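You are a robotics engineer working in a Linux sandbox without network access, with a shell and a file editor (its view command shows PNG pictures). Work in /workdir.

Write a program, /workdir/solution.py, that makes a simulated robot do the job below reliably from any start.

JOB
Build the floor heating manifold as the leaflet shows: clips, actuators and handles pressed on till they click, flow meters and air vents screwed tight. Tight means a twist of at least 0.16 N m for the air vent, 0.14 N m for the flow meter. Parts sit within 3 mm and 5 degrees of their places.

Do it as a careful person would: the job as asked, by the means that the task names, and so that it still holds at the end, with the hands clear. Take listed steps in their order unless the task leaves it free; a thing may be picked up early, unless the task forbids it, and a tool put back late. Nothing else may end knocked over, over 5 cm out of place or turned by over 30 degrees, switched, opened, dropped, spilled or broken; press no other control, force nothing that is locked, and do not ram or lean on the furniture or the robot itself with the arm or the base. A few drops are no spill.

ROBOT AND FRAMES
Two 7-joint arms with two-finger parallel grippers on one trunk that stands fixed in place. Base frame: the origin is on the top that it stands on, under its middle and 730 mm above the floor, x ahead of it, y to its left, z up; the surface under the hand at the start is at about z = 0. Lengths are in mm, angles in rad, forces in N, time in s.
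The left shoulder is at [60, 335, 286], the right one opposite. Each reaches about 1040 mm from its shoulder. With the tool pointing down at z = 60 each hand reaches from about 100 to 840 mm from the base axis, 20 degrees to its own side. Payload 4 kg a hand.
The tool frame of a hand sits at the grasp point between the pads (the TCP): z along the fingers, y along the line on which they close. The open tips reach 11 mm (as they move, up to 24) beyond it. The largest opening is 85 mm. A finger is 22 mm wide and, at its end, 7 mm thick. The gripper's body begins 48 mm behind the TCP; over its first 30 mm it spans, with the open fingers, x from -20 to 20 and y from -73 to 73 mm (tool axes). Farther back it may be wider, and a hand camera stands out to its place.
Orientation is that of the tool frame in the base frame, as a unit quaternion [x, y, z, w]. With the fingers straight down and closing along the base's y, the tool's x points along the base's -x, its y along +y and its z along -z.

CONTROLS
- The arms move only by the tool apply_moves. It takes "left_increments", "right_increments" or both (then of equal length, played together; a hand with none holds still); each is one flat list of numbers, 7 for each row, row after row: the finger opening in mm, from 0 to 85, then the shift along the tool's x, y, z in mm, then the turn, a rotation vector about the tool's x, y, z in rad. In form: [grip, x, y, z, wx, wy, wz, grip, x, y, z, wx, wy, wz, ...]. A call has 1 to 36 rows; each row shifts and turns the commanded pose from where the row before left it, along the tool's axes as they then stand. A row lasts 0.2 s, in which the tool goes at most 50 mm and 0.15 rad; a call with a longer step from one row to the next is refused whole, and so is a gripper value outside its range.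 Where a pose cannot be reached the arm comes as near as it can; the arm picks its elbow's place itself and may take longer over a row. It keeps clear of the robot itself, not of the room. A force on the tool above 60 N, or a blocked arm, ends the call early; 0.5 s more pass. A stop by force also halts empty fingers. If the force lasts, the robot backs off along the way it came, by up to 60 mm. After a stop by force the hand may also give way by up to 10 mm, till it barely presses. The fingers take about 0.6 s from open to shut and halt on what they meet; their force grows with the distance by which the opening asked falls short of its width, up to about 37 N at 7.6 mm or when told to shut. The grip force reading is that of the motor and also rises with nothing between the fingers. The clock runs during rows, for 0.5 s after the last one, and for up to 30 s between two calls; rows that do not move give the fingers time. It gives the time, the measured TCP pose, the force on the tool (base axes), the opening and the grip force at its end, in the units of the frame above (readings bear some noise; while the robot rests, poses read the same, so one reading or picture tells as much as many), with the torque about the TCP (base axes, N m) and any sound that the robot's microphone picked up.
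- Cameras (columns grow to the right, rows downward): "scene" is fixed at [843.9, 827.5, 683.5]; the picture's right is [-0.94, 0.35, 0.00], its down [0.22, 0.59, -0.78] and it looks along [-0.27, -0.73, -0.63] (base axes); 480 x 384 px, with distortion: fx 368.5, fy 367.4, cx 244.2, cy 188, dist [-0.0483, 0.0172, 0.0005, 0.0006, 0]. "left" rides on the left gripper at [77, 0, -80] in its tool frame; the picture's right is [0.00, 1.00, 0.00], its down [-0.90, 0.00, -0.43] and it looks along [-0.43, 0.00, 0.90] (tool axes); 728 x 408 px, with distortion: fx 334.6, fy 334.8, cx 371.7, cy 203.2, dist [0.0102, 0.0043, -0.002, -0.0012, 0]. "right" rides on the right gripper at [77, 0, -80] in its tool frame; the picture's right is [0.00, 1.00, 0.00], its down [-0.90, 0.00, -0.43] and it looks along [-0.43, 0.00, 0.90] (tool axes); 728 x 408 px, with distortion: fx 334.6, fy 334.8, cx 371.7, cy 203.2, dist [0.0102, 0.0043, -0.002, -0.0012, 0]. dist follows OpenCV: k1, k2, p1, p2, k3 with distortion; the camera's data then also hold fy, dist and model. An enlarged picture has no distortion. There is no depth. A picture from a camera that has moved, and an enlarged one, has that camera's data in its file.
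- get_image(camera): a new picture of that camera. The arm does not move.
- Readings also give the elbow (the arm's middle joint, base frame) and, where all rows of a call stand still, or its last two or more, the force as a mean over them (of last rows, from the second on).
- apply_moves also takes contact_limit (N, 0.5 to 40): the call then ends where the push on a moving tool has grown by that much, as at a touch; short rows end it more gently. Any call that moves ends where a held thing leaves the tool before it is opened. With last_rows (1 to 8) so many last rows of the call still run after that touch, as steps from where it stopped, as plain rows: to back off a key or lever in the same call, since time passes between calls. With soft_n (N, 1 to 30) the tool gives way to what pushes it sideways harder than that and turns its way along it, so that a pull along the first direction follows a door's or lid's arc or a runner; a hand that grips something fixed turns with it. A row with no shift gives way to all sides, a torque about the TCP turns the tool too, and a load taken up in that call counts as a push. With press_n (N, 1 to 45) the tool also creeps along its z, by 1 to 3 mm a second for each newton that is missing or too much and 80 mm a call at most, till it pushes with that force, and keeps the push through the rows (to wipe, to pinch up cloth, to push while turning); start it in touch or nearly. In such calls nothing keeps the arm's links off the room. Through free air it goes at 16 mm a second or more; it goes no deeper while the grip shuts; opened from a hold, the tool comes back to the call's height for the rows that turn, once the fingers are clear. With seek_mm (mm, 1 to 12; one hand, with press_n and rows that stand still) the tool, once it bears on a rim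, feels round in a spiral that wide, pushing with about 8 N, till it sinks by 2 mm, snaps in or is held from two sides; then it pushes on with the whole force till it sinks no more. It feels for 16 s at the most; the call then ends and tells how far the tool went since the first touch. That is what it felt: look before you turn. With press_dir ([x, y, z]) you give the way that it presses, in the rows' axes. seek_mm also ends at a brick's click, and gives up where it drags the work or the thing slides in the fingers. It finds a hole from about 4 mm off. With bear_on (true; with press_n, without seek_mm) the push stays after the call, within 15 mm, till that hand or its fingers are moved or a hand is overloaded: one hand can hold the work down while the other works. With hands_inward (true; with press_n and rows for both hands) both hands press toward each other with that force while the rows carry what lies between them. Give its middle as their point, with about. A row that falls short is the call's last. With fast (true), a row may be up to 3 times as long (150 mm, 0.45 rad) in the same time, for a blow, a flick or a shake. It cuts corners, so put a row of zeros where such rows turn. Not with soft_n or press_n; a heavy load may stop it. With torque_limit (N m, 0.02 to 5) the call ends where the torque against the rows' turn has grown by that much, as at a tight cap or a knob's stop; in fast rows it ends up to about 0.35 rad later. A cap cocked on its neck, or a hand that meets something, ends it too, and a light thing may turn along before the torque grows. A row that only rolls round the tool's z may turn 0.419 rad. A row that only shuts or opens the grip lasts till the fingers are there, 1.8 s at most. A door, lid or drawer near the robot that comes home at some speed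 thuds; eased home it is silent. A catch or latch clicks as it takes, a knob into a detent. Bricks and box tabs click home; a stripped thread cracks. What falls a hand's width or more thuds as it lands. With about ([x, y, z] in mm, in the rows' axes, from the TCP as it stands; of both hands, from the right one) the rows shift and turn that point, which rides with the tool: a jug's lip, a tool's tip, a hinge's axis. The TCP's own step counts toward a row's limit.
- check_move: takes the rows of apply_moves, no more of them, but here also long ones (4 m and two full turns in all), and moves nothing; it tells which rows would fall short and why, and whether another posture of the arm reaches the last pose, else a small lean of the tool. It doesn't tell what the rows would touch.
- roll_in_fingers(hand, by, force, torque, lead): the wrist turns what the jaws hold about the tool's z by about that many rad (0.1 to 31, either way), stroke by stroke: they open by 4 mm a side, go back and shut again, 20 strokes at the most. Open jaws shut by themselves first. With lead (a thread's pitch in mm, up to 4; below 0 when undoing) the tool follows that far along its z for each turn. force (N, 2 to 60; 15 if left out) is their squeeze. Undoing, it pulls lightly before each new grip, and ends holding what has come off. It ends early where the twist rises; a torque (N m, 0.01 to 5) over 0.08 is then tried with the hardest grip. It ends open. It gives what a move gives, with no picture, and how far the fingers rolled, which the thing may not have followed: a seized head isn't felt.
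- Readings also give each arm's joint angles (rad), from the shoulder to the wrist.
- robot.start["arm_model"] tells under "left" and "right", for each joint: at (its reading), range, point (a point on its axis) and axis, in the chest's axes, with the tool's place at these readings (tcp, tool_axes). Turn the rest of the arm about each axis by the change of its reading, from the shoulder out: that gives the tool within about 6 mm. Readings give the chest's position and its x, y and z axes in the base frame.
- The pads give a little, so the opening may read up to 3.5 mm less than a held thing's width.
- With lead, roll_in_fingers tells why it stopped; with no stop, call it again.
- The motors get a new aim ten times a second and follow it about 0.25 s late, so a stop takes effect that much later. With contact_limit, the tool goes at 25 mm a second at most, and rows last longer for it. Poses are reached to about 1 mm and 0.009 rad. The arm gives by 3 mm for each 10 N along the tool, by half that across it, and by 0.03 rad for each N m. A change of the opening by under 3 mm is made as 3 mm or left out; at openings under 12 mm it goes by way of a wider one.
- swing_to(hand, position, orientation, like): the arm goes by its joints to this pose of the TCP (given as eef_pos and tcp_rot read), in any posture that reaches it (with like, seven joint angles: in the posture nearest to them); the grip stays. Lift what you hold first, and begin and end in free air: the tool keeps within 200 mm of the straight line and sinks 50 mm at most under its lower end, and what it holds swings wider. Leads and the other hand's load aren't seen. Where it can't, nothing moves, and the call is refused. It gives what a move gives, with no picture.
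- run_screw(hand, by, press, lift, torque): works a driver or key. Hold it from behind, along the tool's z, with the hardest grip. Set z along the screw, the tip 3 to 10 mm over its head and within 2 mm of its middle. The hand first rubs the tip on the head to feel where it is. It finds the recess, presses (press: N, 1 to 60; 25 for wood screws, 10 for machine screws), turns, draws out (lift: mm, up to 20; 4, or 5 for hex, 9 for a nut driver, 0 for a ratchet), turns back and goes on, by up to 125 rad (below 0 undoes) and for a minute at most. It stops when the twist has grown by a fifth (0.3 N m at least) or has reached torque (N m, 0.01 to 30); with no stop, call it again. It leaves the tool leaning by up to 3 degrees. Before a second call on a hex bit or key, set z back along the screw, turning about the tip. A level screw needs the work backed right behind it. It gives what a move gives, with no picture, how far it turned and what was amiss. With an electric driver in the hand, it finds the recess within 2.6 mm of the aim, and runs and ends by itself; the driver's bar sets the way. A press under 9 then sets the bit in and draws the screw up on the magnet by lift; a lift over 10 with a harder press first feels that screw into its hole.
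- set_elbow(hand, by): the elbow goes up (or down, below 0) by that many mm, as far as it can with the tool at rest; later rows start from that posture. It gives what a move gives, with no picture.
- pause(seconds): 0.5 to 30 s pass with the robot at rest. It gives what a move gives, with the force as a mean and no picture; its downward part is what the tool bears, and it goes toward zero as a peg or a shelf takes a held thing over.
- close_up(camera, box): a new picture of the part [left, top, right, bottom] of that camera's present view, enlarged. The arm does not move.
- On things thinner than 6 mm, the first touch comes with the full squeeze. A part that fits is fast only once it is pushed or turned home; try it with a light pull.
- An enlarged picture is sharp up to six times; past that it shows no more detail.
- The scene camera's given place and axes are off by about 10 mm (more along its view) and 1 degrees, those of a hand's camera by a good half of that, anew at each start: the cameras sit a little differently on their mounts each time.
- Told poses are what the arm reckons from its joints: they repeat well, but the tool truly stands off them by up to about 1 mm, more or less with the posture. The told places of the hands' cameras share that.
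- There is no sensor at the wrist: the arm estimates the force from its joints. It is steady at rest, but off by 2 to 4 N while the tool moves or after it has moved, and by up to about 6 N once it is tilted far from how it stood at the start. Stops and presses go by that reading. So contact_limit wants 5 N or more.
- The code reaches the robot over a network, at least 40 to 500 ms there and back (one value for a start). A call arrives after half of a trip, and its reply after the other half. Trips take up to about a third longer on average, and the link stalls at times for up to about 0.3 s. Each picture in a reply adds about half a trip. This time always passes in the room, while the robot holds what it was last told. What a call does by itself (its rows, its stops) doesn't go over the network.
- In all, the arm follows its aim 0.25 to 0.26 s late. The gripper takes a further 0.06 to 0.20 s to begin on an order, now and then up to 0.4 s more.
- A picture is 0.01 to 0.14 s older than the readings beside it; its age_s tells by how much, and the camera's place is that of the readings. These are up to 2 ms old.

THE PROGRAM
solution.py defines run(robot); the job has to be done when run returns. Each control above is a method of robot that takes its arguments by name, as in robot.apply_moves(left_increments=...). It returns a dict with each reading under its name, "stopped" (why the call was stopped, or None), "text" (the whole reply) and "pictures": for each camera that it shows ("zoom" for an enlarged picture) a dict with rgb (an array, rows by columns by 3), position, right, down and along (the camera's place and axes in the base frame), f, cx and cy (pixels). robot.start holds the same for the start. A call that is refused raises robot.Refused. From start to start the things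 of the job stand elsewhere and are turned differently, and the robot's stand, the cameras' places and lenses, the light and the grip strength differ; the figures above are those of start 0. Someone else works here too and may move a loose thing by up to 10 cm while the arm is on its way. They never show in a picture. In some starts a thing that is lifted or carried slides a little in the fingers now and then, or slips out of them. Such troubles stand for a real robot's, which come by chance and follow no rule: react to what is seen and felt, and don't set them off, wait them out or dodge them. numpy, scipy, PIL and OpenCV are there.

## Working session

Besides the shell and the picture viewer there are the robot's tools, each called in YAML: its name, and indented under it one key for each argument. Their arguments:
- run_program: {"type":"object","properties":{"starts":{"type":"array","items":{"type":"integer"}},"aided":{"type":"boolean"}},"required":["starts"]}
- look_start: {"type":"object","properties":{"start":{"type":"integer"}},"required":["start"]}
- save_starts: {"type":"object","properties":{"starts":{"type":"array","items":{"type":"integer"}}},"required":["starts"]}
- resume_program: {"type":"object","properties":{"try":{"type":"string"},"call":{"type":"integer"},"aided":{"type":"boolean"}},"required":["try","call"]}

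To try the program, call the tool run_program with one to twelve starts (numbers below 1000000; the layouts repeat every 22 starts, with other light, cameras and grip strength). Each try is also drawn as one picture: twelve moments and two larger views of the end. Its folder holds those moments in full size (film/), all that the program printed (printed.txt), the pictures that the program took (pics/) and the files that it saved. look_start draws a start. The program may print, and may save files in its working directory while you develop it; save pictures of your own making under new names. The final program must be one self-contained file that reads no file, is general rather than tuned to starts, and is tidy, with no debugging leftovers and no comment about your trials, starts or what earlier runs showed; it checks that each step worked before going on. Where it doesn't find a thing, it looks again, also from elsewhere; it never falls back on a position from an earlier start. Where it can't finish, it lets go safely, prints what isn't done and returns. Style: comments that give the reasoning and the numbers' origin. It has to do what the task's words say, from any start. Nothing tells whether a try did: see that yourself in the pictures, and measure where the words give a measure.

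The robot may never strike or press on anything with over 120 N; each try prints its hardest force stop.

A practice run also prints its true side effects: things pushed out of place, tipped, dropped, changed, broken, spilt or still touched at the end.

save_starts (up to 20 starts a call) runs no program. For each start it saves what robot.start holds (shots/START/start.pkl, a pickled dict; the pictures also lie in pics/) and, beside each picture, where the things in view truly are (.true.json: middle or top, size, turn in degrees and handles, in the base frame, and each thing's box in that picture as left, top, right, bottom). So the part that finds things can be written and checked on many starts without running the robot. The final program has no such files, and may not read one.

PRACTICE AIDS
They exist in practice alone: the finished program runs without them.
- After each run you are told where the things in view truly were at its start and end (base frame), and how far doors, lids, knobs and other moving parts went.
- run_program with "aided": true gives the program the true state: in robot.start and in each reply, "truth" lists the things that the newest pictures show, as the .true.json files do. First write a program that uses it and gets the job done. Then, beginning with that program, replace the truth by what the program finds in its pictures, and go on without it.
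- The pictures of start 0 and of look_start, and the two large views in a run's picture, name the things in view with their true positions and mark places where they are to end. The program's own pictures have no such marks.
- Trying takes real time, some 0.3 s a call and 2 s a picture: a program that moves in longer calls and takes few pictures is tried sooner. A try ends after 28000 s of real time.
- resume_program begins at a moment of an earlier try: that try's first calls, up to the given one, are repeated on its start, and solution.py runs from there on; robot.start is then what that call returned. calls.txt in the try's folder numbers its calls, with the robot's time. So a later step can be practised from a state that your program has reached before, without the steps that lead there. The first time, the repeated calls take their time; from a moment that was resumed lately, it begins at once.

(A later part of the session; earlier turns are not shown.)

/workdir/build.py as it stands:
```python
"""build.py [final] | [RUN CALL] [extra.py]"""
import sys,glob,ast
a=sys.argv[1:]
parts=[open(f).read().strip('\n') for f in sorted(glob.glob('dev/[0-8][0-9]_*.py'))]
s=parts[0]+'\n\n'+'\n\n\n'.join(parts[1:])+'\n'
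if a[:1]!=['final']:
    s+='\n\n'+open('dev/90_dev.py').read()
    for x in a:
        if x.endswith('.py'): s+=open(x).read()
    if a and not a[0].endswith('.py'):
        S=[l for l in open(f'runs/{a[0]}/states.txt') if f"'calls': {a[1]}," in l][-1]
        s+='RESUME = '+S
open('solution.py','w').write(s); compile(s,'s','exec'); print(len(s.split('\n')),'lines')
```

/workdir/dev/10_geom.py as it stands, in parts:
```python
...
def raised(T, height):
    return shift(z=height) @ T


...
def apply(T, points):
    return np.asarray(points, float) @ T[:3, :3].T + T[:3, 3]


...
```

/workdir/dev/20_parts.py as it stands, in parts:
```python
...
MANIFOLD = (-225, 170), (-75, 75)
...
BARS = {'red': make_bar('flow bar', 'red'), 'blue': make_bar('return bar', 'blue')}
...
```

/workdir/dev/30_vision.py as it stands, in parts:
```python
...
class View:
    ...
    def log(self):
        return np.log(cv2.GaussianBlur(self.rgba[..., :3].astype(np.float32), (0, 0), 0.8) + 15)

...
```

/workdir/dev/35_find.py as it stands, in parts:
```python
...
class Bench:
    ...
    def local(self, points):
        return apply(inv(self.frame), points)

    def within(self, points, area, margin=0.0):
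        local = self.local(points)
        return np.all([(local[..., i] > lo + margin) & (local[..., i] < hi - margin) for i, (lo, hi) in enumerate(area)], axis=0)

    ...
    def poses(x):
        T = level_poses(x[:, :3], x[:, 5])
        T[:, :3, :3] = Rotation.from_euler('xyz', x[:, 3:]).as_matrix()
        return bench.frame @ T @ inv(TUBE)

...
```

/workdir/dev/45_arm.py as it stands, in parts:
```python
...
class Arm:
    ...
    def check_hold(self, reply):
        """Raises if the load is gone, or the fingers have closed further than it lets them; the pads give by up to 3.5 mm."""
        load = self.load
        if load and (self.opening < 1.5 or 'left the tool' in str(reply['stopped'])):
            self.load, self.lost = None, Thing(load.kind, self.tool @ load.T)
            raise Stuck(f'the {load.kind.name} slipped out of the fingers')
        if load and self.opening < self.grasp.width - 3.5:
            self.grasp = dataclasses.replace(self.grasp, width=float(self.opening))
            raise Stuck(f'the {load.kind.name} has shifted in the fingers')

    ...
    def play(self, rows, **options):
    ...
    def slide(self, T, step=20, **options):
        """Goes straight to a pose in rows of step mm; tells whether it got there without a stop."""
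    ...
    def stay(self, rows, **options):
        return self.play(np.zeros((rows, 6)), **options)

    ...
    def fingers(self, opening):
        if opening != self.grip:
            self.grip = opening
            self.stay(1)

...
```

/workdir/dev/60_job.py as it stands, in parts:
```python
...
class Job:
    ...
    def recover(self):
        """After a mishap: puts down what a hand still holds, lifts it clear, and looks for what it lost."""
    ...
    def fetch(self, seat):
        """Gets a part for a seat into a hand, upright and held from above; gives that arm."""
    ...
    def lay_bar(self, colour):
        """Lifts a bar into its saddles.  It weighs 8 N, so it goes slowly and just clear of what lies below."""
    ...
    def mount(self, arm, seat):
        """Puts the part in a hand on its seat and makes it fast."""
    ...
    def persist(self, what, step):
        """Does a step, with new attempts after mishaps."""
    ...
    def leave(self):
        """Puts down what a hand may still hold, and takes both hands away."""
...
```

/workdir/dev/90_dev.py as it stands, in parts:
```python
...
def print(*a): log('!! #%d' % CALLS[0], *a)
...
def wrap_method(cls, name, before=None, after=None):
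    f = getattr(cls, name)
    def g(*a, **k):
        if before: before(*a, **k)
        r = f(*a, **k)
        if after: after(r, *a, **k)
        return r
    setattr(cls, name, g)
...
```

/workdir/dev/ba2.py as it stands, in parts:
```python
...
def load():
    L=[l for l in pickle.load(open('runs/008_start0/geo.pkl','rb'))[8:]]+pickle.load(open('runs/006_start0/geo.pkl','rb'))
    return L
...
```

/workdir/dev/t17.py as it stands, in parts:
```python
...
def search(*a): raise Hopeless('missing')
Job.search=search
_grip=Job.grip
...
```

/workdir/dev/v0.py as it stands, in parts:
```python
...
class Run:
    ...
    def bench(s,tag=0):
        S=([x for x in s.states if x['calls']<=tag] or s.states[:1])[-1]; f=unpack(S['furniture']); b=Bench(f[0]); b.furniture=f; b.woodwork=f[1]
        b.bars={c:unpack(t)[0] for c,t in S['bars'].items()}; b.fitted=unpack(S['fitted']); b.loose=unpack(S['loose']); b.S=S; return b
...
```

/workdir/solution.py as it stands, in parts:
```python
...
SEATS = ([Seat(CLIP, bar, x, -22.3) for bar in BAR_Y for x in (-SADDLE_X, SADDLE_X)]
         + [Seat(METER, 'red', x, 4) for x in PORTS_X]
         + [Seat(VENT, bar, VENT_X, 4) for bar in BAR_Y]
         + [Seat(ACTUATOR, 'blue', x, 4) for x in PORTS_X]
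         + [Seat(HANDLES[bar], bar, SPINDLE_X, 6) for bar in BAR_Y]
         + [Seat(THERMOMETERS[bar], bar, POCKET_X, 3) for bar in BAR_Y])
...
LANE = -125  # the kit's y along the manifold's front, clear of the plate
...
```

```bash
cd /workdir && grep -n "def fly" -A12 old/dev_024/45_arm.py | grep -n "slide" ; cat > dev/e3.py <<'EOF'
import os, re
START = int(re.findall(r'start(\d+)', os.getcwd())[-1]); RNG = np.random.default_rng(START)
_trace = Arm.trace; PLAN = []; MOUNTING = [False]
wrap_method(Job, 'mount', before=lambda *a: MOUNTING.__setitem__(0, True))
wrap_method(Job, 'fetch', before=lambda *a: MOUNTING.__setitem__(0, False))
wrap_method(Job, 'recover', before=lambda *a: MOUNTING.__setitem__(0, False))
TRUE = {'clip': 'saddle clip', 'actuator': 'loop actuator', 'red thermometer': 'dial thermometer', 'blue thermometer': 'dial thermometer'}
def tell(j, kind):
    T = j.robot.get_image(camera='scene').get('truth') or []; T = T['things'] if isinstance(T, dict) else T
    log('   TRUTH', *['%s t%d y%d;' % (j.bench.local(t['centre']).round(), t['tilt'], t['yaw']) for t in T if t['name'] == TRUE.get(kind.name, kind.name)])
def trace(self, poses, **o):
    if PLAN and MOUNTING[0] and self.load and not o:
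        b = JOB[0].bench; P = np.array([apply(W, self.load.middle) for W in poses]); over = b.within(P, MANIFOLD); where = PLAN.pop(0)
        ks = {'man': np.flatnonzero(over)[:-2], 'open': np.flatnonzero(~over), 'lift': [0], 'hover': [len(P) - 1]}[where]
        k = int(RNG.choice(ks)) if len(ks) else len(P) - 1
        _trace(self, poses[:k + 1]); load, self.load = self.load, None
        log('   DROP #%d' % CALLS[0], where, load.kind.name, b.local(P[k]))
        self.grip = self.grasp.width + 10; self.play([np.zeros(6)] * 3); self.slide(raised(self.aim, 12)); self.fingers(0); self.grip = 0; self.load = load
        tell(JOB[0], load.kind); self.stay(1)
        return _trace(self, poses[k + 1:])
    return _trace(self, poses, **o)
Arm.trace = trace
def drops(j, steps):
    j.persist('survey', j.survey); j.persist('clearing', j.clear_site)
    for colour in list(j.bars_to_do): j.persist(BARS[colour].name, lambda: j.lay_bar(colour)); j.bars_to_do.remove(colour)
    j.bench.reserved = (-280, 220), (LANE, 130)
    for n, plan in steps:
        seat = SEATS[n]; PLAN[:] = plan
        try: j.persist(seat, lambda: j.mount(j.fetch(seat), seat)); j.to_do.remove(seat)
        except Hopeless as e:
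            print('GAVE UP', e); tell(j, seat.kind)
            with contextlib.suppress(Stuck): j.recover()
    j.leave(); log('LEFT', [str(SEATS[n]) for n, _ in steps if SEATS[n] in j.to_do])
ATTEMPTS = 6
EOF
cat > dev/e4.py <<'EOF'
def EXTRA(j):
    drops(j, [(16, [['lift', 'open', 'open'][START % 3]]), (17, [['man', 'hover', 'open', 'lift'][START % 4]]), (START % 2, ['man']), (2 + START % 2, [['man', 'hover'][START // 2 % 2]])])
CAP = 60 * 60
EOF
python3 build.py dev/e3.py dev/e4.py; sed -i "s/Job.search=search/Job.search=search/" dev/t17.py; OMP_NUM_THREADS=1 python3 dev/t17.py 024_start13
```

```text
7:106-            self.slide(raised(self.aim, depth + 14), 12)
2241 lines
024_start13 rows 4656 loaded 1807 z pct [ 48.  68. 101. 128. 150.] over manifold 565 off mat 46 low ok 37 37 swings 0 awk 0.9 99s
```

run_program:
  starts: [0,1,2,3,4,5,6,7,8,9]
  aided: true

```text
start 0: the program ran to its end; ended at 2024 s after 874 calls; force stops 0; side effects: mf clip4 is still touched; picture: runs/025_start0/film.png
truly, at the start (base frame, mm): flow bar middle [582.0, 40.0, 52.0], turned 90.0 degrees; dial thermometer middle [642.0, 383.0, 36.0], turned 90.0 degrees; return bar middle [648.0, 40.0, 52.0], turned 90.0 degrees; dial thermometer middle [642.0, 313.0, 36.0], turned 90.0 degrees; saddle clip middle [623.0, -399.0, 22.0], turned 18.0 degrees; saddle clip middle [692.0, -388.0, 9.0], turned 155.0 degrees; saddle clip middle [593.0, -297.0, 24.0], turned -21.0 degrees; saddle clip middle [672.0, -190.0, 24.0], turned 29.0 degrees; flow meter middle [333.0, 303.0, 11.0], turned 172.0 degrees; flow meter middle [508.0, 519.0, 11.0], turned -48.0 degrees; flow meter middle [421.0, 269.0, 26.0], turned -43.0 degrees; flow meter middle [412.0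, 416.0, 26.0], turned -175.0 degrees; air vent middle [554.0, 279.0, 30.0], turned -159.0 degrees; air vent middle [477.0, 402.0, 30.0], turned -158.0 degrees; loop actuator middle [485.0, -222.0, 40.0], turned 90.0 degrees; loop actuator middle [497.0, -413.0, 19.0], turned -87.0 degrees
truly, at the end (base frame, mm): flow bar middle [407.0, 40.0, 63.0], turned 90.0 degrees; dial thermometer middle [406.0, -76.0, 96.0], turned -135.0 degrees; return bar middle [502.0, 39.0, 63.0], turned 90.0 degrees; dial thermometer middle [502.0, -76.0, 96.0], turned -29.0 degrees; saddle clip middle [623.0, -400.0, 22.0], turned 18.0 degrees; saddle clip middle [502.0, -43.0, 71.0], turned -90.0 degrees; saddle clip middle [406.0, -42.0, 71.0], turned -89.0 degrees; saddle clip middle [594.0, -291.0, 57.0], turned -119.0 degrees; flow meter middle [333.0, 303.0, 11.0], turned 172.0 degrees; flow meter middle [508.0, 519.0, 11.0], turned -48.0 degrees; flow meter middle [421.0, 269.0, 26.0], turned -43.0 degrees; flow meter middle [412.0, 416.0, 26.0], turned -175.0 degrees; air vent middle [554.0, 279.0, 30.0], turned -159.0 degrees; air vent middle [498.0, 328.0, 30.0], turned 7.0 degrees; loop actuator middle [485.0, -222.0, 40.0], turned 90.0 degrees; loop actuator middle [497.0, -413.0, 19.0], turned -87.0 degrees

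start 1: the program ran to its end; ended at 1608 s after 651 calls; force stops 0; side effects: none; picture: runs/025_start1/film.png
truly, at the start (base frame, mm): flow bar middle [582.0, 40.0, 52.0], turned 90.0 degrees; dial thermometer middle [642.0, 383.0, 36.0], turned 90.0 degrees; return bar middle [648.0, 40.0, 52.0], turned 90.0 degrees; dial thermometer middle [642.0, 313.0, 36.0], turned 90.0 degrees; saddle clip middle [600.0, -190.0, 24.0], turned -29.0 degrees; saddle clip middle [676.0, -411.0, 14.0], turned -22.0 degrees; saddle clip middle [621.0, -296.0, 24.0], turned 172.0 degrees; saddle clip middle [571.0, -251.0, 24.0], turned -102.0 degrees; flow meter middle [552.0, 311.0, 26.0], turned -91.0 degrees; flow meter middle [639.0, 441.0, 26.0], turned -21.0 degrees; flow meter middle [468.0, 250.0, 28.0], turned 100.0 degrees; flow meter middle [581.0, 435.0, 26.0], turned 81.0 degrees; air vent middle [529.0, 256.0, 30.0], turned -135.0 degrees; air vent middle [511.0, 369.0, 30.0], turned 59.0 degrees; loop actuator middle [395.0, -139.0, 34.0], turned 74.0 degrees; loop actuator middle [477.0, -353.0, 34.0], turned 92.0 degrees
truly, at the end (base frame, mm): flow bar middle [406.0, 41.0, 63.0], turned 90.0 degrees; dial thermometer middle [406.0, -75.0, 96.0], turned 97.0 degrees; return bar middle [502.0, 41.0, 63.0], turned 90.0 degrees; dial thermometer middle [502.0, -75.0, 96.0], turned 92.0 degrees; saddle clip middle [458.0, 177.0, 43.0], turned -90.0 degrees; saddle clip middle [614.0, 87.0, 29.0], turned -90.0 degrees; saddle clip middle [406.0, 178.0, 69.0], turned -90.0 degrees; saddle clip middle [502.0, 178.0, 71.0], turned -92.0 degrees; flow meter middle [550.0, 311.0, 26.0], turned -143.0 degrees; flow meter middle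 [639.0, 440.0, 26.0], turned -73.0 degrees; flow meter middle [434.0, 307.0, 43.0], turned 75.0 degrees; flow meter middle [580.0, 435.0, 26.0], turned 133.0 degrees; air vent middle [434.0, 387.0, 40.0], turned 99.0 degrees; air vent middle [509.0, 371.0, 30.0], turned 147.0 degrees; loop actuator middle [494.0, -211.0, 40.0], turned -69.0 degrees; loop actuator middle [474.0, -353.0, 34.0], turned 177.0 degrees

start 2: the program ran to its end; ended at 1312 s after 611 calls; force stops 0; side effects: none; picture: runs/025_start2/film.png
truly, at the start (base frame, mm): flow bar middle [582.0, 40.0, 52.0], turned 90.0 degrees; dial thermometer middle [642.0, 383.0, 36.0], turned 90.0 degrees; return bar middle [648.0, 40.0, 52.0], turned 90.0 degrees; dial thermometer middle [642.0, 313.0, 36.0], turned 90.0 degrees; saddle clip middle [598.0, -205.0, 24.0], turned 101.0 degrees; saddle clip middle [568.0, -247.0, 29.0], turned 90.0 degrees; saddle clip middle [665.0, -281.0, 24.0], turned 27.0 degrees; saddle clip middle [597.0, -365.0, 24.0], turned -79.0 degrees; flow meter middle [626.0, 253.0, 26.0], turned -111.0 degrees; flow meter middle [566.0, 384.0, 26.0], turned -34.0 degrees; flow meter middle [527.0, 263.0, 26.0], turned -5.0 degrees; flow meter middle [427.0, 407.0, 26.0], turned 119.0 degrees; air vent middle [433.0, 257.0, 30.0], turned -117.0 degrees; air vent middle [379.0, 416.0, 30.0], turned -57.0 degrees; loop actuator middle [299.0, -239.0, 19.0], turned 178.0 degrees; loop actuator middle [456.0, -151.0, 34.0], turned -177.0 degrees
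truly, at the end (base frame, mm): flow bar middle [406.0, 41.0, 63.0], turned 90.0 degrees; dial thermometer middle [406.0, -75.0, 96.0], turned 117.0 degrees; return bar middle [502.0, 41.0, 63.0], turned 90.0 degrees; dial thermometer middle [501.0, -75.0, 96.0], turned 153.0 degrees; saddle clip middle [502.0, -42.0, 71.0], turned -92.0 degrees; saddle clip middle [594.0, -131.0, 29.0], turned -60.0 degrees; saddle clip middle [665.0, -282.0, 24.0], turned 175.0 degrees; saddle clip middle [406.0, -42.0, 69.0], turned 90.0 degrees; flow meter middle [626.0, 253.0, 26.0], turned -111.0 degrees; flow meter middle [566.0, 384.0, 26.0], turned -34.0 degrees; flow meter middle [534.0, 288.0, 26.0], turned 173.0 degrees; flow meter middle [427.0, 407.0, 26.0], turned 119.0 degrees; air vent middle [431.0, 308.0, 40.0], turned -142.0 degrees; air vent middle [379.0, 416.0, 30.0], turned -57.0 degrees; loop actuator middle [299.0, -239.0, 19.0], turned 178.0 degrees; loop actuator middle [454.0, -212.0, 40.0], turned -43.0 degrees

start 3: the program ran to its end; ended at 1821 s after 696 calls; force stops 0; side effects: none; picture: runs/025_start3/film.png
truly, at the start (base frame, mm): flow bar middle [582.0, 40.0, 52.0], turned 90.0 degrees; dial thermometer middle [642.0, 383.0, 36.0], turned 90.0 degrees; return bar middle [648.0, 40.0, 52.0], turned 90.0 degrees; dial thermometer middle [642.0, 313.0, 36.0], turned 90.0 degrees; saddle clip middle [568.0, -197.0, 29.0], turned 90.0 degrees; saddle clip middle [672.0, -393.0, 17.0], turned -90.0 degrees; saddle clip middle [555.0, -247.0, 24.0], turned 64.0 degrees; saddle clip middle [525.0, -409.0, 14.0], turned -153.0 degrees; flow meter middle [392.0, 506.0, 11.0], turned -53.0 degrees; flow meter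 middle [380.0, 424.0, 26.0], turned 147.0 degrees; flow meter middle [556.0, 320.0, 26.0], turned 136.0 degrees; flow meter middle [623.0, 427.0, 26.0], turned -81.0 degrees; air vent middle [226.0, 337.0, 15.0], turned 167.0 degrees; air vent middle [495.0, 443.0, 30.0], turned -112.0 degrees; loop actuator middle [468.0, -295.0, 34.0], turned 152.0 degrees; loop actuator middle [442.0, -151.0, 34.0], turned 160.0 degrees
truly, at the end (base frame, mm): flow bar middle [406.0, 41.0, 63.0], turned 90.0 degrees; dial thermometer middle [405.0, -75.0, 96.0], turned 102.0 degrees; return bar middle [502.0, 41.0, 63.0], turned 90.0 degrees; dial thermometer middle [502.0, -75.0, 96.0], turned 99.0 degrees; saddle clip middle [457.0, 179.0, 43.0], turned 99.0 degrees; saddle clip middle [406.0, 178.0, 69.0], turned -90.0 degrees; saddle clip middle [564.0, 136.0, 24.0], turned -107.0 degrees; saddle clip middle [502.0, 178.0, 69.0], turned 90.0 degrees; flow meter middle [392.0, 506.0, 11.0], turned -53.0 degrees; flow meter middle [380.0, 424.0, 26.0], turned 147.0 degrees; flow meter middle [556.0, 320.0, 26.0], turned 136.0 degrees; flow meter middle [623.0, 427.0, 26.0], turned -81.0 degrees; air vent middle [226.0, 337.0, 15.0], turned 167.0 degrees; air vent middle [495.0, 443.0, 30.0], turned -112.0 degrees; loop actuator middle [468.0, -295.0, 34.0], turned 152.0 degrees; loop actuator middle [454.0, -212.0, 40.0], turned 22.0 degrees

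start 4: the program ran to its end; ended at 1985 s after 658 calls; force stops 0; side effects: none; picture: runs/025_start4/film.png
truly, at the start (base frame, mm): flow bar middle [582.0, 40.0, 52.0], turned 90.0 degrees; dial thermometer middle [642.0, 383.0, 36.0], turned 90.0 degrees; return bar middle [648.0, 40.0, 52.0], turned 90.0 degrees; dial thermometer middle [642.0, 313.0, 36.0], turned 90.0 degrees; saddle clip middle [617.0, -292.0, 24.0], turned 83.0 degrees; saddle clip middle [682.0, -289.0, 21.0], turned 53.0 degrees; saddle clip middle [528.0, -310.0, 24.0], turned -132.0 degrees; saddle clip middle [538.0, -400.0, 22.0], turned 174.0 degrees; flow meter middle [561.0, 324.0, 26.0], turned 150.0 degrees; flow meter middle [423.0, 324.0, 26.0], turned -24.0 degrees; flow meter middle [652.0, 255.0, 26.0], turned -55.0 degrees; flow meter middle [364.0, 348.0, 23.0], turned -106.0 degrees; air vent middle [543.0, 274.0, 30.0], turned -168.0 degrees; air vent middle [473.0, 330.0, 30.0], turned -96.0 degrees; loop actuator middle [472.0, -210.0, 34.0], turned 122.0 degrees; loop actuator middle [415.0, -154.0, 34.0], turned 33.0 degrees
truly, at the end (base frame, mm): flow bar middle [406.0, 41.0, 63.0], turned 90.0 degrees; dial thermometer middle [407.0, -75.0, 96.0], turned 27.0 degrees; return bar middle [501.0, 41.0, 63.0], turned 90.0 degrees; dial thermometer middle [502.0, -74.0, 96.0], turned 102.0 degrees; saddle clip middle [617.0, -292.0, 24.0], turned 94.0 degrees; saddle clip middle [683.0, -289.0, 21.0], turned 53.0 degrees; saddle clip middle [406.0, -42.0, 71.0], turned -92.0 degrees; saddle clip middle [539.0, -400.0, 22.0], turned 175.0 degrees; flow meter middle [561.0, 324.0, 26.0], turned 150.0 degrees; flow meter middle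 [423.0, 324.0, 26.0], turned -24.0 degrees; flow meter middle [652.0, 255.0, 26.0], turned -55.0 degrees; flow meter middle [364.0, 348.0, 23.0], turned -106.0 degrees; air vent middle [534.0, 428.0, 40.0], turned 111.0 degrees; air vent middle [473.0, 330.0, 30.0], turned -96.0 degrees; loop actuator middle [472.0, -210.0, 34.0], turned 122.0 degrees; loop actuator middle [554.0, -232.0, 40.0], turned -82.0 degrees

start 5: the program ran to its end; ended at 1160 s after 484 calls; force stops 0; side effects: mf clip3 on the floor; mf clip1 is still touched; picture: runs/025_start5/film.png
truly, at the start (base frame, mm): flow bar middle [582.0, 40.0, 52.0], turned 90.0 degrees; dial thermometer middle [642.0, 383.0, 36.0], turned 90.0 degrees; return bar middle [648.0, 40.0, 52.0], turned 90.0 degrees; dial thermometer middle [642.0, 313.0, 36.0], turned 90.0 degrees; saddle clip middle [613.0, -195.0, 24.0], turned 2.0 degrees; saddle clip middle [554.0, -354.0, 24.0], turned 36.0 degrees; saddle clip middle [627.0, -340.0, 24.0], turned -156.0 degrees; saddle clip middle [668.0, -404.0, 9.0], turned -169.0 degrees; flow meter middle [518.0, 299.0, 26.0], turned -178.0 degrees; flow meter middle [430.0, 450.0, 26.0], turned 74.0 degrees; flow meter middle [453.0, 264.0, 26.0], turned -11.0 degrees; flow meter middle [374.0, 374.0, 26.0], turned 60.0 degrees; air vent middle [629.0, 257.0, 30.0], turned -127.0 degrees; air vent middle [557.0, 432.0, 30.0], turned 95.0 degrees; loop actuator middle [396.0, -213.0, 34.0], turned -79.0 degrees; loop actuator middle [464.0, -231.0, 34.0], turned 81.0 degrees
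truly, at the end (base frame, mm): flow bar middle [405.0, 40.0, 63.0], turned 90.0 degrees; dial thermometer middle [405.0, -75.0, 96.0], turned 86.0 degrees; return bar middle [501.0, 41.0, 63.0], turned 90.0 degrees; dial thermometer middle [501.0, -75.0, 96.0], turned 96.0 degrees; saddle clip middle [375.0, 570.0, 307.0], turned -153.0 degrees; saddle clip middle [554.0, -354.0, 24.0], turned 174.0 degrees; saddle clip middle [668.0, -404.0, 9.0], turned -169.0 degrees; flow meter middle [518.0, 299.0, 26.0], turned -178.0 degrees; flow meter middle [432.0, 449.0, 25.0], turned 20.0 degrees; flow meter middle [433.0, 308.0, 26.0], turned -52.0 degrees; flow meter middle [374.0, 374.0, 26.0], turned 60.0 degrees; air vent middle [629.0, 257.0, 30.0], turned -127.0 degrees; air vent middle [557.0, 432.0, 30.0], turned 95.0 degrees; loop actuator middle [396.0, -213.0, 34.0], turned -79.0 degrees; loop actuator middle [464.0, -231.0, 34.0], turned 81.0 degrees; loop actuator middle [530.0, -299.0, 34.0], turned -35.0 degrees

start 6: the program ran to its end; ended at 1952 s after 785 calls; force stops 0; side effects: mf clip2 is still touched; picture: runs/025_start6/film.png
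truly, at the start (base frame, mm): flow bar middle [511.0, -29.0, 52.0], turned 45.0 degrees; dial thermometer middle [795.0, 170.0, 36.0], turned 45.0 degrees; return bar middle [558.0, -76.0, 52.0], turned 45.0 degrees; dial thermometer middle [746.0, 121.0, 36.0], turned 45.0 degrees; saddle clip middle [388.0, -233.0, 24.0], turned 65.0 degrees; saddle clip middle [205.0, -343.0, 17.0], turned -128.0 degrees; saddle clip middle [294.0, -246.0, 24.0], turned 78.0 degrees; saddle clip middle [227.0, -293.0, 29.0], turned 45.0 degrees; flow meter middle [685.0, 186.0, 26.0], turned 150.0 degrees; flow meter middle [913.0, 229.0, 11.0], turned 162.0 degrees; flow meter middle [710.0, -10.0, 11.0], turned -38.0 degrees; flow meter middle [805.0, 255.0, 26.0], turned 84.0 degrees; air vent middle [626.0, 161.0, 30.0], turned 150.0 degrees; air vent middle [743.0, 308.0, 30.0], turned 81.0 degrees; loop actuator middle [278.0, -150.0, 34.0], turned -155.0 degrees; loop actuator middle [172.0, -237.0, 34.0], turned 160.0 degrees
truly, at the end (base frame, mm): flow bar middle [387.0, 96.0, 63.0], turned 45.0 degrees; dial thermometer middle [306.0, 14.0, 96.0], turned -162.0 degrees; return bar middle [455.0, 28.0, 63.0], turned 45.0 degrees; dial thermometer middle [373.0, -55.0, 96.0], turned 31.0 degrees; saddle clip middle [365.0, 0.0, 43.0], turned -135.0 degrees; saddle clip middle [382.0, -174.0, 29.0], turned -105.0 degrees; saddle clip middle [420.0, -78.0, 34.0], turned 0.0 degrees; saddle clip middle [328.0, 37.0, 69.0], turned 45.0 degrees; flow meter middle [685.0, 186.0, 26.0], turned 149.0 degrees; flow meter middle [913.0, 229.0, 11.0], turned 162.0 degrees; flow meter middle [710.0, -10.0, 11.0], turned -38.0 degrees; flow meter middle [803.0, 256.0,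 26.0], turned 141.0 degrees; air vent middle [623.0, 208.0, 40.0], turned 84.0 degrees; air vent middle [743.0, 308.0, 30.0], turned 81.0 degrees; loop actuator middle [278.0, -150.0, 34.0], turned -155.0 degrees; loop actuator middle [170.0, -104.0, 40.0], turned 34.0 degrees

start 7: the program ran to its end; ended at 1090 s after 499 calls; force stops 0; side effects: none; picture: runs/025_start7/film.png
truly, at the start (base frame, mm): flow bar middle [582.0, -10.0, 52.0], turned 90.0 degrees; dial thermometer middle [642.0, 333.0, 36.0], turned 90.0 degrees; return bar middle [648.0, -10.0, 52.0], turned 90.0 degrees; dial thermometer middle [642.0, 263.0, 36.0], turned 90.0 degrees; saddle clip middle [692.0, -376.0, 20.0], turned 3.0 degrees; saddle clip middle [668.0, -254.0, 24.0], turned -32.0 degrees; saddle clip middle [568.0, -347.0, 29.0], turned 90.0 degrees; saddle clip middle [605.0, -403.0, 24.0], turned 142.0 degrees; flow meter middle [523.0, 226.0, 26.0], turned 20.0 degrees; flow meter middle [371.0, 327.0, 26.0], turned -110.0 degrees; flow meter middle [445.0, 427.0, 21.0], turned 111.0 degrees; flow meter middle [492.0, 387.0, 26.0], turned 23.0 degrees; air vent middle [419.0, 253.0, 30.0], turned -58.0 degrees; air vent middle [553.0, 306.0, 30.0], turned 23.0 degrees; loop actuator middle [371.0, -280.0, 34.0], turned -24.0 degrees; loop actuator middle [443.0, -196.0, 34.0], turned 145.0 degrees
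truly, at the end (base frame, mm): flow bar middle [406.0, -9.0, 63.0], turned 90.0 degrees; dial thermometer middle [406.0, -124.0, 96.0], turned 153.0 degrees; return bar middle [502.0, -10.0, 63.0], turned 90.0 degrees; dial thermometer middle [501.0, -125.0, 96.0], turned -63.0 degrees; saddle clip middle [406.0, 128.0, 69.0], turned -90.0 degrees; saddle clip middle [589.0, -17.0, 29.0], turned -115.0 degrees; saddle clip middle [458.0, 123.0, 33.0], turned 90.0 degrees; saddle clip middle [502.0, 128.0, 71.0], turned -89.0 degrees; flow meter middle [523.0, 226.0, 26.0], turned 20.0 degrees; flow meter middle [371.0, 327.0, 26.0], turned -110.0 degrees; flow meter middle [445.0, 428.0, 20.0], turned 117.0 degrees; flow meter middle [492.0, 387.0, 26.0], turned 23.0 degrees; air vent middle [419.0, 253.0, 30.0], turned -58.0 degrees; air vent middle [553.0, 306.0, 30.0], turned 23.0 degrees; loop actuator middle [371.0, -280.0, 34.0], turned -24.0 degrees; loop actuator middle [534.0, -261.0, 40.0], turned -107.0 degrees

start 8: the program ran to its end; ended at 1010 s after 428 calls; force stops 0; side effects: none; picture: runs/025_start8/film.png
truly, at the start (base frame, mm): flow bar middle [582.0, -10.0, 52.0], turned 90.0 degrees; dial thermometer middle [642.0, 333.0, 36.0], turned 90.0 degrees; return bar middle [648.0, -10.0, 52.0], turned 90.0 degrees; dial thermometer middle [642.0, 263.0, 36.0], turned 90.0 degrees; saddle clip middle [568.0, -247.0, 29.0], turned 90.0 degrees; saddle clip middle [581.0, -331.0, 24.0], turned -169.0 degrees; saddle clip middle [648.0, -368.0, 24.0], turned -117.0 degrees; saddle clip middle [530.0, -423.0, 24.0], turned -136.0 degrees; flow meter middle [256.0, 369.0, 11.0], turned 161.0 degrees; flow meter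 middle [656.0, 464.0, 11.0], turned -94.0 degrees; flow meter middle [381.0, 257.0, 26.0], turned 60.0 degrees; flow meter middle [573.0, 372.0, 26.0], turned -149.0 degrees; air vent middle [549.0, 283.0, 30.0], turned -14.0 degrees; air vent middle [513.0, 382.0, 30.0], turned -123.0 degrees; loop actuator middle [469.0, -241.0, 34.0], turned -63.0 degrees; loop actuator middle [479.0, -305.0, 34.0], turned -157.0 degrees
truly, at the end (base frame, mm): flow bar middle [406.0, -9.0, 63.0], turned 90.0 degrees; dial thermometer middle [406.0, -125.0, 96.0], turned 100.0 degrees; return bar middle [502.0, -9.0, 63.0], turned 90.0 degrees; dial thermometer middle [503.0, -125.0, 96.0], turned 98.0 degrees; saddle clip middle [313.0, 208.0, 11.0], turned -34.0 degrees; saddle clip middle [581.0, -331.0, 24.0], turned -170.0 degrees; saddle clip middle [648.0, -368.0, 24.0], turned -126.0 degrees; saddle clip middle [530.0, -423.0, 24.0], turned -136.0 degrees; flow meter middle [656.0, 464.0, 11.0], turned -94.0 degrees; flow meter middle [381.0, 257.0, 26.0], turned 60.0 degrees; flow meter middle [573.0, 372.0, 26.0], turned -149.0 degrees; air vent middle [549.0, 283.0, 30.0], turned -14.0 degrees; air vent middle [513.0, 382.0, 30.0], turned -123.0 degrees; loop actuator middle [454.0, -381.0, 40.0], turned -37.0 degrees; loop actuator middle [479.0, -305.0, 34.0], turned -157.0 degrees; loop actuator middle [392.0, -322.0, 34.0], turned -153.0 degrees

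start 9: the program ran to its end; ended at 1716 s after 714 calls; force stops 0; side effects: none; picture: runs/025_start9/film.png
truly, at the start (base frame, mm): flow bar middle [582.0, 40.0, 52.0], turned 90.0 degrees; dial thermometer middle [642.0, 383.0, 36.0], turned 90.0 degrees; return bar middle [648.0, 40.0, 52.0], turned 90.0 degrees; dial thermometer middle [642.0, 313.0, 36.0], turned 90.0 degrees; saddle clip middle [568.0, -321.0, 24.0], turned -105.0 degrees; saddle clip middle [531.0, -402.0, 17.0], turned -47.0 degrees; saddle clip middle [630.0, -209.0, 24.0], turned 163.0 degrees; saddle clip middle [631.0, -323.0, 24.0], turned -60.0 degrees; flow meter middle [546.0, 269.0, 26.0], turned 8.0 degrees; flow meter middle [447.0, 379.0, 26.0], turned 83.0 degrees; flow meter middle [482.0, 249.0, 26.0], turned -152.0 degrees; flow meter middle [392.0, 353.0, 26.0], turned 40.0 degrees; air vent middle [392.0, 460.0, 30.0], turned -163.0 degrees; air vent middle [535.0, 408.0, 30.0], turned -127.0 degrees; loop actuator middle [525.0, -178.0, 34.0], turned -14.0 degrees; loop actuator middle [485.0, -302.0, 40.0], turned 90.0 degrees
truly, at the end (base frame, mm): flow bar middle [406.0, 41.0, 63.0], turned 90.0 degrees; dial thermometer middle [406.0, -74.0, 96.0], turned -63.0 degrees; return bar middle [502.0, 41.0, 63.0], turned 90.0 degrees; dial thermometer middle [502.0, -75.0, 96.0], turned 100.0 degrees; saddle clip middle [406.0, 178.0, 69.0], turned -90.0 degrees; saddle clip middle [448.0, 144.0, 33.0], turned -16.0 degrees; saddle clip middle [614.0, 88.0, 29.0], turned 90.0 degrees; saddle clip middle [502.0, 178.0, 71.0], turned -89.0 degrees; flow meter middle [546.0, 269.0, 26.0], turned 8.0 degrees; flow meter middle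 [447.0, 379.0, 26.0], turned 83.0 degrees; flow meter middle [454.0, 288.0, 43.0], turned 70.0 degrees; flow meter middle [392.0, 353.0, 26.0], turned 40.0 degrees; air vent middle [392.0, 460.0, 30.0], turned -163.0 degrees; air vent middle [535.0, 408.0, 30.0], turned -127.0 degrees; loop actuator middle [393.0, -231.0, 40.0], turned -102.0 degrees; loop actuator middle [485.0, -302.0, 40.0], turned 90.0 degrees
```

```bash
cd /workdir; for s in 0 1 2 3 4 5 6 7 8 9; do echo "--- $s"; grep "^!!\|^LEFT\|DROP\|TRUTH\|File\|Error\|TimeUp" runs/025_start$s/log.txt | sed 's/ mm on the / /; s/slipped out of the fingers/SLIP/; s/thermometer/th/g' | grep -v "SLIP$" | cut -c1-150; done
```

```text
--- 0
   DROP #117 lift red th [ 295.  -186.2   70.1]
   TRUTH [ 296. -187.   53.] t0 y88; [ 245. -189.   36.] t0 y90;
!! #181 red th at -143 flow bar: the red th does not sit on its seat
!! #317 red th at -143 flow bar: no red th could be stood up
   DROP #436 man blue th [-143.2  -47.6  127. ]
   TRUTH [-144.   46.   96.] t0 y-135; [-143.  -48.   96.] t0 y80;
!! #620 GAVE UP no blue th is to be found
   TRUTH [-144.   46.   96.] t0 y-135; [-143.  -48.   96.] t0 y80;
   DROP #647 man clip [-111.8   43.4  139.9]
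   TRUTH [-467. -170.   22.] t160 y18; [-456. -239.    9.] t90 y155; [-107.   42.   71.] t18 y-90; [-258. -219.   24.] t90 y30;
!! #666 clip at -110 flow bar: there is no way to take the clip
!! #676 clip at -110 flow bar: the clip is not where it was
!! #736 clip at -110 flow bar: the clip does not find its seat
!! #757 clip at -110 flow bar: a move was stopped: stopped in row 15 (right hand): the arm was blocked; the commanded pose is now the measured one
!! #778 clip at -110 flow bar: a move was stopped: stopped in row 14 (right hand): the arm was blocked; the commanded pose is now the measured one
!! #778 GAVE UP clip at -110 flow bar: gave up
   TRUTH [-468. -170.   22.] t160 y18; [-147.  -57.  153.] t9 y-92; [-110.   47.   71.] t0 y-89; [-258. -219.   24.] t90 y30;
   DROP #800 man clip [-109.8  -48.2  108.7]
   TRUTH [-468. -170.   22.] t160 y18; [-111.  -49.   71.] t0 y-90; [-110.   47.   71.] t0 y-89; [-258. -219.   24.] t90 y30;
!! #872 clip at -110 return bar: something is in the way of the clip
  File "solution.py", line 2193, in run
  File "solution.py", line 2239, in EXTRA
  File "solution.py", line 2232, in drops
  File "solution.py", line 2037, in persist
  File "solution.py", line 2127, in g
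  File "solution.py", line 1773, in recover
  File "solution.py", line 1788, in put_aside
  File "solution.py", line 2127, in g
  File "solution.py", line 1744, in put_down
  File "solution.py", line 1732, in check_load
  File "solution.py", line 2127, in g
  File "solution.py", line 1251, in look
  File "solution.py", line 2104, in call
<run_path>.TimeUp
--- 1
   DROP #155 open red th [  70.1 -154.5   70.1]
   TRUTH [  69. -155.   31.] t0 y98; [ 245. -188.   36.] t0 y90;
   DROP #199 hover blue th [-143.   -48.9  127.2]
   TRUTH [-143.   48.   96.] t0 y97; [-143.  -48.   96.] t0 y92;
!! #385 GAVE UP no blue th is to be found
   TRUTH [-143.   48.   96.] t0 y97; [-143.  -48.   96.] t0 y92;
   DROP #411 man clip [109.    3.9 105. ]
   TRUTH [109.  -4.  43.] t90 y-90; [-479. -222.   14.] t180 y-22; [-364. -167.   24.] t90 y173; [-319. -117.   24.] t90 y-113;
!! #470 clip at 110 return bar: the clip is not where it was
   DROP #504 man clip [110.5 -47.9 105.2]
   TRUTH [109.  -4.  43.] t90 y-90; [-479. -222.   14.] t180 y-22; [110.  48.  69.] t0 y-90; [110. -48.  71.] t0 y-92;
!! #570 clip at 110 return bar: something is in the way of the clip
!! #594 clip at 110 return bar: something is in the way of the clip
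!! #618 clip at 110 return bar: something is in the way of the clip
!! #642 clip at 110 return bar: something is in the way of the clip
!! #642 GAVE UP clip at 110 return bar: gave up
   TRUTH [109.  -4.  43.] t90 y-90; [109. -48.  99.] t0 y-90; [110.  48.  69.] t0 y-90; [110. -48.  71.] t0 y-92;
LEFT ['blue th at -143 return bar', 'clip at 110 mm on the return bar']
--- 2
   DROP #147 open red th [-127.  -127.3   74.1]
   TRUTH [-187. -126.   31.] t180 y-100; [ 245. -188.   36.] t0 y90;
   DROP #239 open blue th [ 120.  -168.1   78.1]
   TRUTH [-143.   48.   96.] t0 y117; [ 122. -163.   29.] t60 y130;
   DROP #348 man clip [-202.    48.   114.1]
   TRUTH [-273. -144.   24.] t90 y111; [-281.   63.   24.] t90 y-180; [-349. -211.   24.] t90 y32; [-433. -143.   24.] t90 y-85;
!! #382 clip at -110 flow bar: the clip is not where it was
   DROP #443 hover clip [-110.1  -48.   117.8]
   TRUTH [-110.  -48.   71.] t0 y-94; [-349. -211.   24.] t90 y33; [-110.   48.   69.] t0 y90;
!! #495 clip at -110 return bar: something is in the way of the clip
!! #530 clip at -110 return bar: something is in the way of the clip
!! #554 clip at -110 return bar: something is in the way of the clip
!! #578 clip at -110 return bar: something is in the way of the clip
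!! #602 clip at -110 return bar: something is in the way of the clip
!! #602 GAVE UP clip at -110 return bar: gave up
   TRUTH [-110.  -48.   71.] t1 y-92; [-109.  -49.   99.] t1 y-90; [-350. -211.   24.] t90 y175; [-110.   48.   69.] t0 y90;
LEFT ['clip at -110 return bar']
--- 3
   DROP #137 lift red th [ 296.5 -186.4   70.1]
   TRUTH [ 296. -186.   53.] t0 y92; [ 245. -188.   36.] t0 y90;
   DROP #379 lift blue th [ 224.7 -184.    70.1]
   TRUTH [-143.   49.   96.] t0 y103; [ 225. -184.   53.] t0 y93;
   DROP #455 man clip [110.6  26.3 105.5]
   TRUTH [106.  -6.  47.] t115 y90; [-461. -218.   17.] t64 y-90; [-315. -101.   24.] t90 y74; [-477.  -71.   14.] t180 y-153;
!! #528 clip at 110 return bar: the clip is not where it was
   DROP #591 hover clip [109.2 -48.  105.5]
   TRUTH [108.   5.  43.] t90 y119; [110.  48.  69.] t0 y-90; [103. -54.  72.] t25 y-91; [-477.  -71.   14.] t180 y-153;
!! #664 clip at 110 return bar: the clip does not find its seat
LEFT []
--- 4
   DROP #135 open red th [ -77.4 -134.1   78.1]
   TRUTH [ -77. -142.   27.] t49 y95; [ 246. -188.   36.] t0 y90;
!! #266 red th at -143 flow bar: no red th could be stood up
   DROP #329 man blue th [-142.   -47.5  127.1]
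   TRUTH [-143.   47.   96.] t0 y27; [-141.  -48.   96.] t0 y102;
!! #515 GAVE UP no blue th is to be found
   TRUTH [-143.   47.   96.] t0 y27; [-141.  -48.   96.] t0 y102;
   DROP #560 man clip [-110.6   48.   138.1]
   TRUTH [-359. -163.   24.] t90 y94; [-356. -229.   21.] t71 y53; [-110.   48.   71.] t0 y-92; [-467.  -86.   22.] t160 y175;
!! #579 clip at -110 flow bar: there is no way to take the clip
!! #586 clip at -110 flow bar: there is no way to take the clip
!! #593 clip at -110 flow bar: there is no way to take the clip
!! #600 clip at -110 flow bar: there is no way to take the clip
!! #600 GAVE UP clip at -110 flow bar: gave up
   TRUTH [-359. -163.   24.] t90 y94; [-356. -229.   21.] t71 y53; [-110.   48.   71.] t0 y-92; [-467.  -86.   22.] t160 y175;
!! #608 clip at -110 return bar: there is no way to take the clip
!! #615 clip at -110 return bar: there is no way to take the clip
!! #622 clip at -110 return bar: there is no way to take the clip
!! #629 clip at -110 return bar: there is no way to take the clip
!! #648 clip at -110 return bar: there is no way to take the clip
!! #655 clip at -110 return bar: there is no way to take the clip
!! #655 GAVE UP clip at -110 return bar: gave up
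   TRUTH [-359. -163.   24.] t90 y94; [-356. -229.   21.] t71 y53; [-110.   48.   71.] t0 y-92; [-467.  -86.   22.] t160 y175;
LEFT ['blue th at -143 return bar', 'clip at -110 mm on the flow bar', 'clip at -110 mm on the return bar']
--- 5
   DROP #98 open red th [ -40.7 -139.3   50. ]
   TRUTH [ -42. -140.   31.] t0 y87; [ 245. -189.   36.] t0 y90;
   DROP #142 hover blue th [-143.   -47.7  127. ]
   TRUTH [-143.   48.   96.] t0 y86; [-143.  -48.   96.] t0 y96;
!! #326 GAVE UP no blue th is to be found
   TRUTH [-143.   48.   96.] t0 y86; [-143.  -48.   96.] t0 y96;
   DROP #357 man clip [109.2  43.6 105.2]
   TRUTH [-263. -160.   24.] t90 y2; [-422. -101.   24.] t90 y43; [122.  -4.  48.] t125 y-94; [-472. -215.    9.] t90 y-169;
!! #400 clip at 110 flow bar: there is no free place for the clip
!! #401 clip at 110 flow bar: there is no free place for the clip
!! #402 clip at 110 flow bar: there is no free place for the clip
!! #403 clip at 110 flow bar: there is no free place for the clip
!! #404 clip at 110 flow bar: there is no free place for the clip
!! #404 GAVE UP clip at 110 flow bar: gave up
   TRUTH [-263. -160.   24.] t90 y2; [-422. -101.   24.] t90 y43; [122.  -3.  97.] t128 y-87; [-472. -215.    9.] t90 y-169;
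!! #417 clip at 110 return bar: the hand met something on its way down to the clip
   DROP #450 man clip [109.5 -73.6 106.1]
   TRUTH [168. -86.  27.] t90 y21; [-422. -101.   24.] t90 y174; [492.  74. 314.] t139 y-89; [-472. -215.    9.] t90 y-169;
!! #477 clip at 110 return bar: the clip has shifted in the fingers
!! #478 clip at 110 return bar: there is no free place for the clip
!! #479 clip at 110 return bar: there is no free place for the clip
!! #480 clip at 110 return bar: there is no free place for the clip
!! #480 GAVE UP clip at 110 return bar: gave up
   TRUTH [168. -86. 101.] t92 y1; [-422. -101.   24.] t90 y174; [-472. -215.    9.] t90 y-169;
LEFT ['blue th at -143 return bar', 'clip at 110 mm on the flow bar', 'clip at 110 mm on the return bar']
--- 6
!! #41 survey: there is no free way
!! #42 survey: a move fell short
!! #291 red th at -143 flow bar: no red th could be stood up
   DROP #380 lift red th [291.4   4.2  45.3]
   TRUTH [326.  39.  31.] t180 y84; [ 245. -189.   36.] t0 y45;
   DROP #470 open blue th [  34.8 -154.2   63.2]
   TRUTH [-141.   47.   96.] t0 y-162; [  37. -156.   31.] t3 y36;
   DROP #528 man clip [-109.8    3.4  139.8]
   TRUTH [-107.  -13.   43.] t90 y-142; [-465. -134.   17.] t90 y-128; [-334. -129.   24.] t90 y87; [-415. -114.   29.] t0 y45;
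   DROP #604 hover clip [-109.9  -48.1  117.7]
   TRUTH [-107.  -13.   43.] t90 y-142; [-465. -134.   17.] t90 y-128; [-126.  -99.   34.] t168 y1; [-110.   47.   69.] t0 y45;
!! #710 clip at -110 return bar: the clip does not find its seat
!! #738 clip at -110 return bar: the clip does not find its seat
!! #766 clip at -110 return bar: the clip does not find its seat
  File "solution.py", line 2193, in run
  File "solution.py", line 2239, in EXTRA
  File "solution.py", line 2232, in drops
  File "solution.py", line 2038, in persist
  File "solution.py", line 2232, in <lambda>
  File "solution.py", line 2127, in g
  File "solution.py", line 2127, in g
  File "solution.py", line 1950, in mount
  File "solution.py", line 1561, in hover
  File "solution.py", line 1087, in fly
  File "solution.py", line 1219, in slide
  File "solution.py", line 1204, in play
  File "solution.py", line 2104, in call
<run_path>.TimeUp
--- 7
   DROP #109 open red th [-142.6  -92.2  106.9]
   TRUTH [-165.  -85.   27.] t49 y162; [ 244. -189.   36.] t0 y90;
   DROP #204 lift blue th [ 225.5 -186.4   70.1]
   TRUTH [-142.   47.   96.] t0 y153; [ 216. -134.   31.] t180 y103;
   DROP #301 man clip [110.1  21.8 104.9]
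   TRUTH [-395. -238.   20.] t73 y2; [-273. -215.   24.] t90 y-35; [105.  -2.  46.] t132 y96; [-422. -151.   24.] t90 y148;
   DROP #374 hover clip [109.6 -48.1 105.6]
   TRUTH [110.  47.  69.] t0 y-90; [-273. -215.   24.] t90 y-35; [105.  -5.  33.] t180 y90; [110. -49.  71.] t0 y-88;
!! #415 clip at 110 return bar: something is in the way of the clip
!! #439 clip at 110 return bar: something is in the way of the clip
!! #463 clip at 110 return bar: something is in the way of the clip
!! #487 clip at 110 return bar: something is in the way of the clip
!! #489 GAVE UP clip at 110 return bar: gave up
   TRUTH [110.  47.  69.] t0 y-90; [ -36. -136.   29.] t0 y-115; [105.  -5.  33.] t180 y90; [110. -49.  71.] t0 y-89;
LEFT ['clip at 110 return bar']
--- 8
   DROP #134 open red th [ -53.1 -137.3   58.1]
   TRUTH [ -53. -137.   31.] t0 y98; [ 245. -188.   36.] t0 y90;
   DROP #177 man blue th [-143.5  -57.4  127.1]
   TRUTH [-143.   48.   96.] t0 y100; [-148. -177.   31.] t180 y140;
!! #269 clip at -110 flow bar: the clip is not where it was
   DROP #301 man clip [-186.6   48.   125.1]
   TRUTH [-165.   78.   29.] t180 y81; [-349. -127.   24.] t90 y-170; [-386. -194.   24.] t90 y-126; [-441.  -76.   24.] t90 y-136;
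!! #320 clip at -110 flow bar: there is no way to take the clip
!! #339 clip at -110 flow bar: there is no way to take the clip
!! #364 clip at -110 flow bar: there is no way to take the clip
!! #371 clip at -110 flow bar: there is no way to take the clip
!! #371 GAVE UP clip at -110 flow bar: gave up
   TRUTH [-165.   78.   29.] t180 y81; [-349. -127.   24.] t90 y-170; [-386. -194.   24.] t90 y-126; [-441.  -76.   24.] t90 y-136;
!! #379 clip at -110 return bar: there is no way to take the clip
!! #386 clip at -110 return bar: there is no way to take the clip
!! #393 clip at -110 return bar: there is no way to take the clip
!! #408 clip at -110 return bar: the fingers missed the clip
!! #423 clip at -110 return bar: there is no free place for the clip
!! #424 clip at -110 return bar: there is no free place for the clip
!! #424 GAVE UP clip at -110 return bar: gave up
   TRUTH [-182.   89.  112.] t180 y92; [-349. -127.   24.] t90 y-170; [-386. -194.   24.] t90 y-126; [-441.  -76.   24.] t90 y-136;
LEFT ['clip at -110 flow bar', 'clip at -110 mm on the return bar']
--- 9
   DROP #156 lift red th [ 296.1 -186.4   70.1]
   TRUTH [ 307. -134.   31.] t180 y64; [ 245. -189.   36.] t0 y90;
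!! #214 red th at -143 flow bar: something is in the way of the red th
   DROP #259 hover blue th [-144.1  -49.   126.9]
   TRUTH [-142.   48.   96.] t0 y-63; [-143.  -48.   96.] t0 y100;
!! #444 GAVE UP no blue th is to be found
   TRUTH [-142.   48.   96.] t0 y-63; [-143.  -48.   96.] t0 y100;
   DROP #470 man clip [109.5 -14.1 105.6]
   TRUTH [-389. -114.   24.] t90 y-116; [76.  5. 33.] t180 y-16; [-277. -176.   24.] t90 y166; [-391. -177.   24.] t90 y-71;
   DROP #542 man clip [109.4 -48.  105.4]
   TRUTH [110.  47.  69.] t0 y-90; [76.  5. 33.] t180 y-16; [-277. -176.   24.] t90 y166; [110. -49.  71.] t0 y-87;
!! #609 clip at 110 return bar: something is in the way of the clip
!! #633 clip at 110 return bar: something is in the way of the clip
!! #657 clip at 110 return bar: something is in the way of the clip
!! #681 clip at 110 return bar: something is in the way of the clip
!! #705 clip at 110 return bar: something is in the way of the clip
!! #705 GAVE UP clip at 110 return bar: gave up
   TRUTH [110.  47.  69.] t0 y-90; [76.  5. 33.] t180 y-16; [110. -50.  99.] t0 y90; [110. -49.  71.] t0 y-89;
LEFT ['blue th at -143 return bar', 'clip at 110 mm on the return bar']
```

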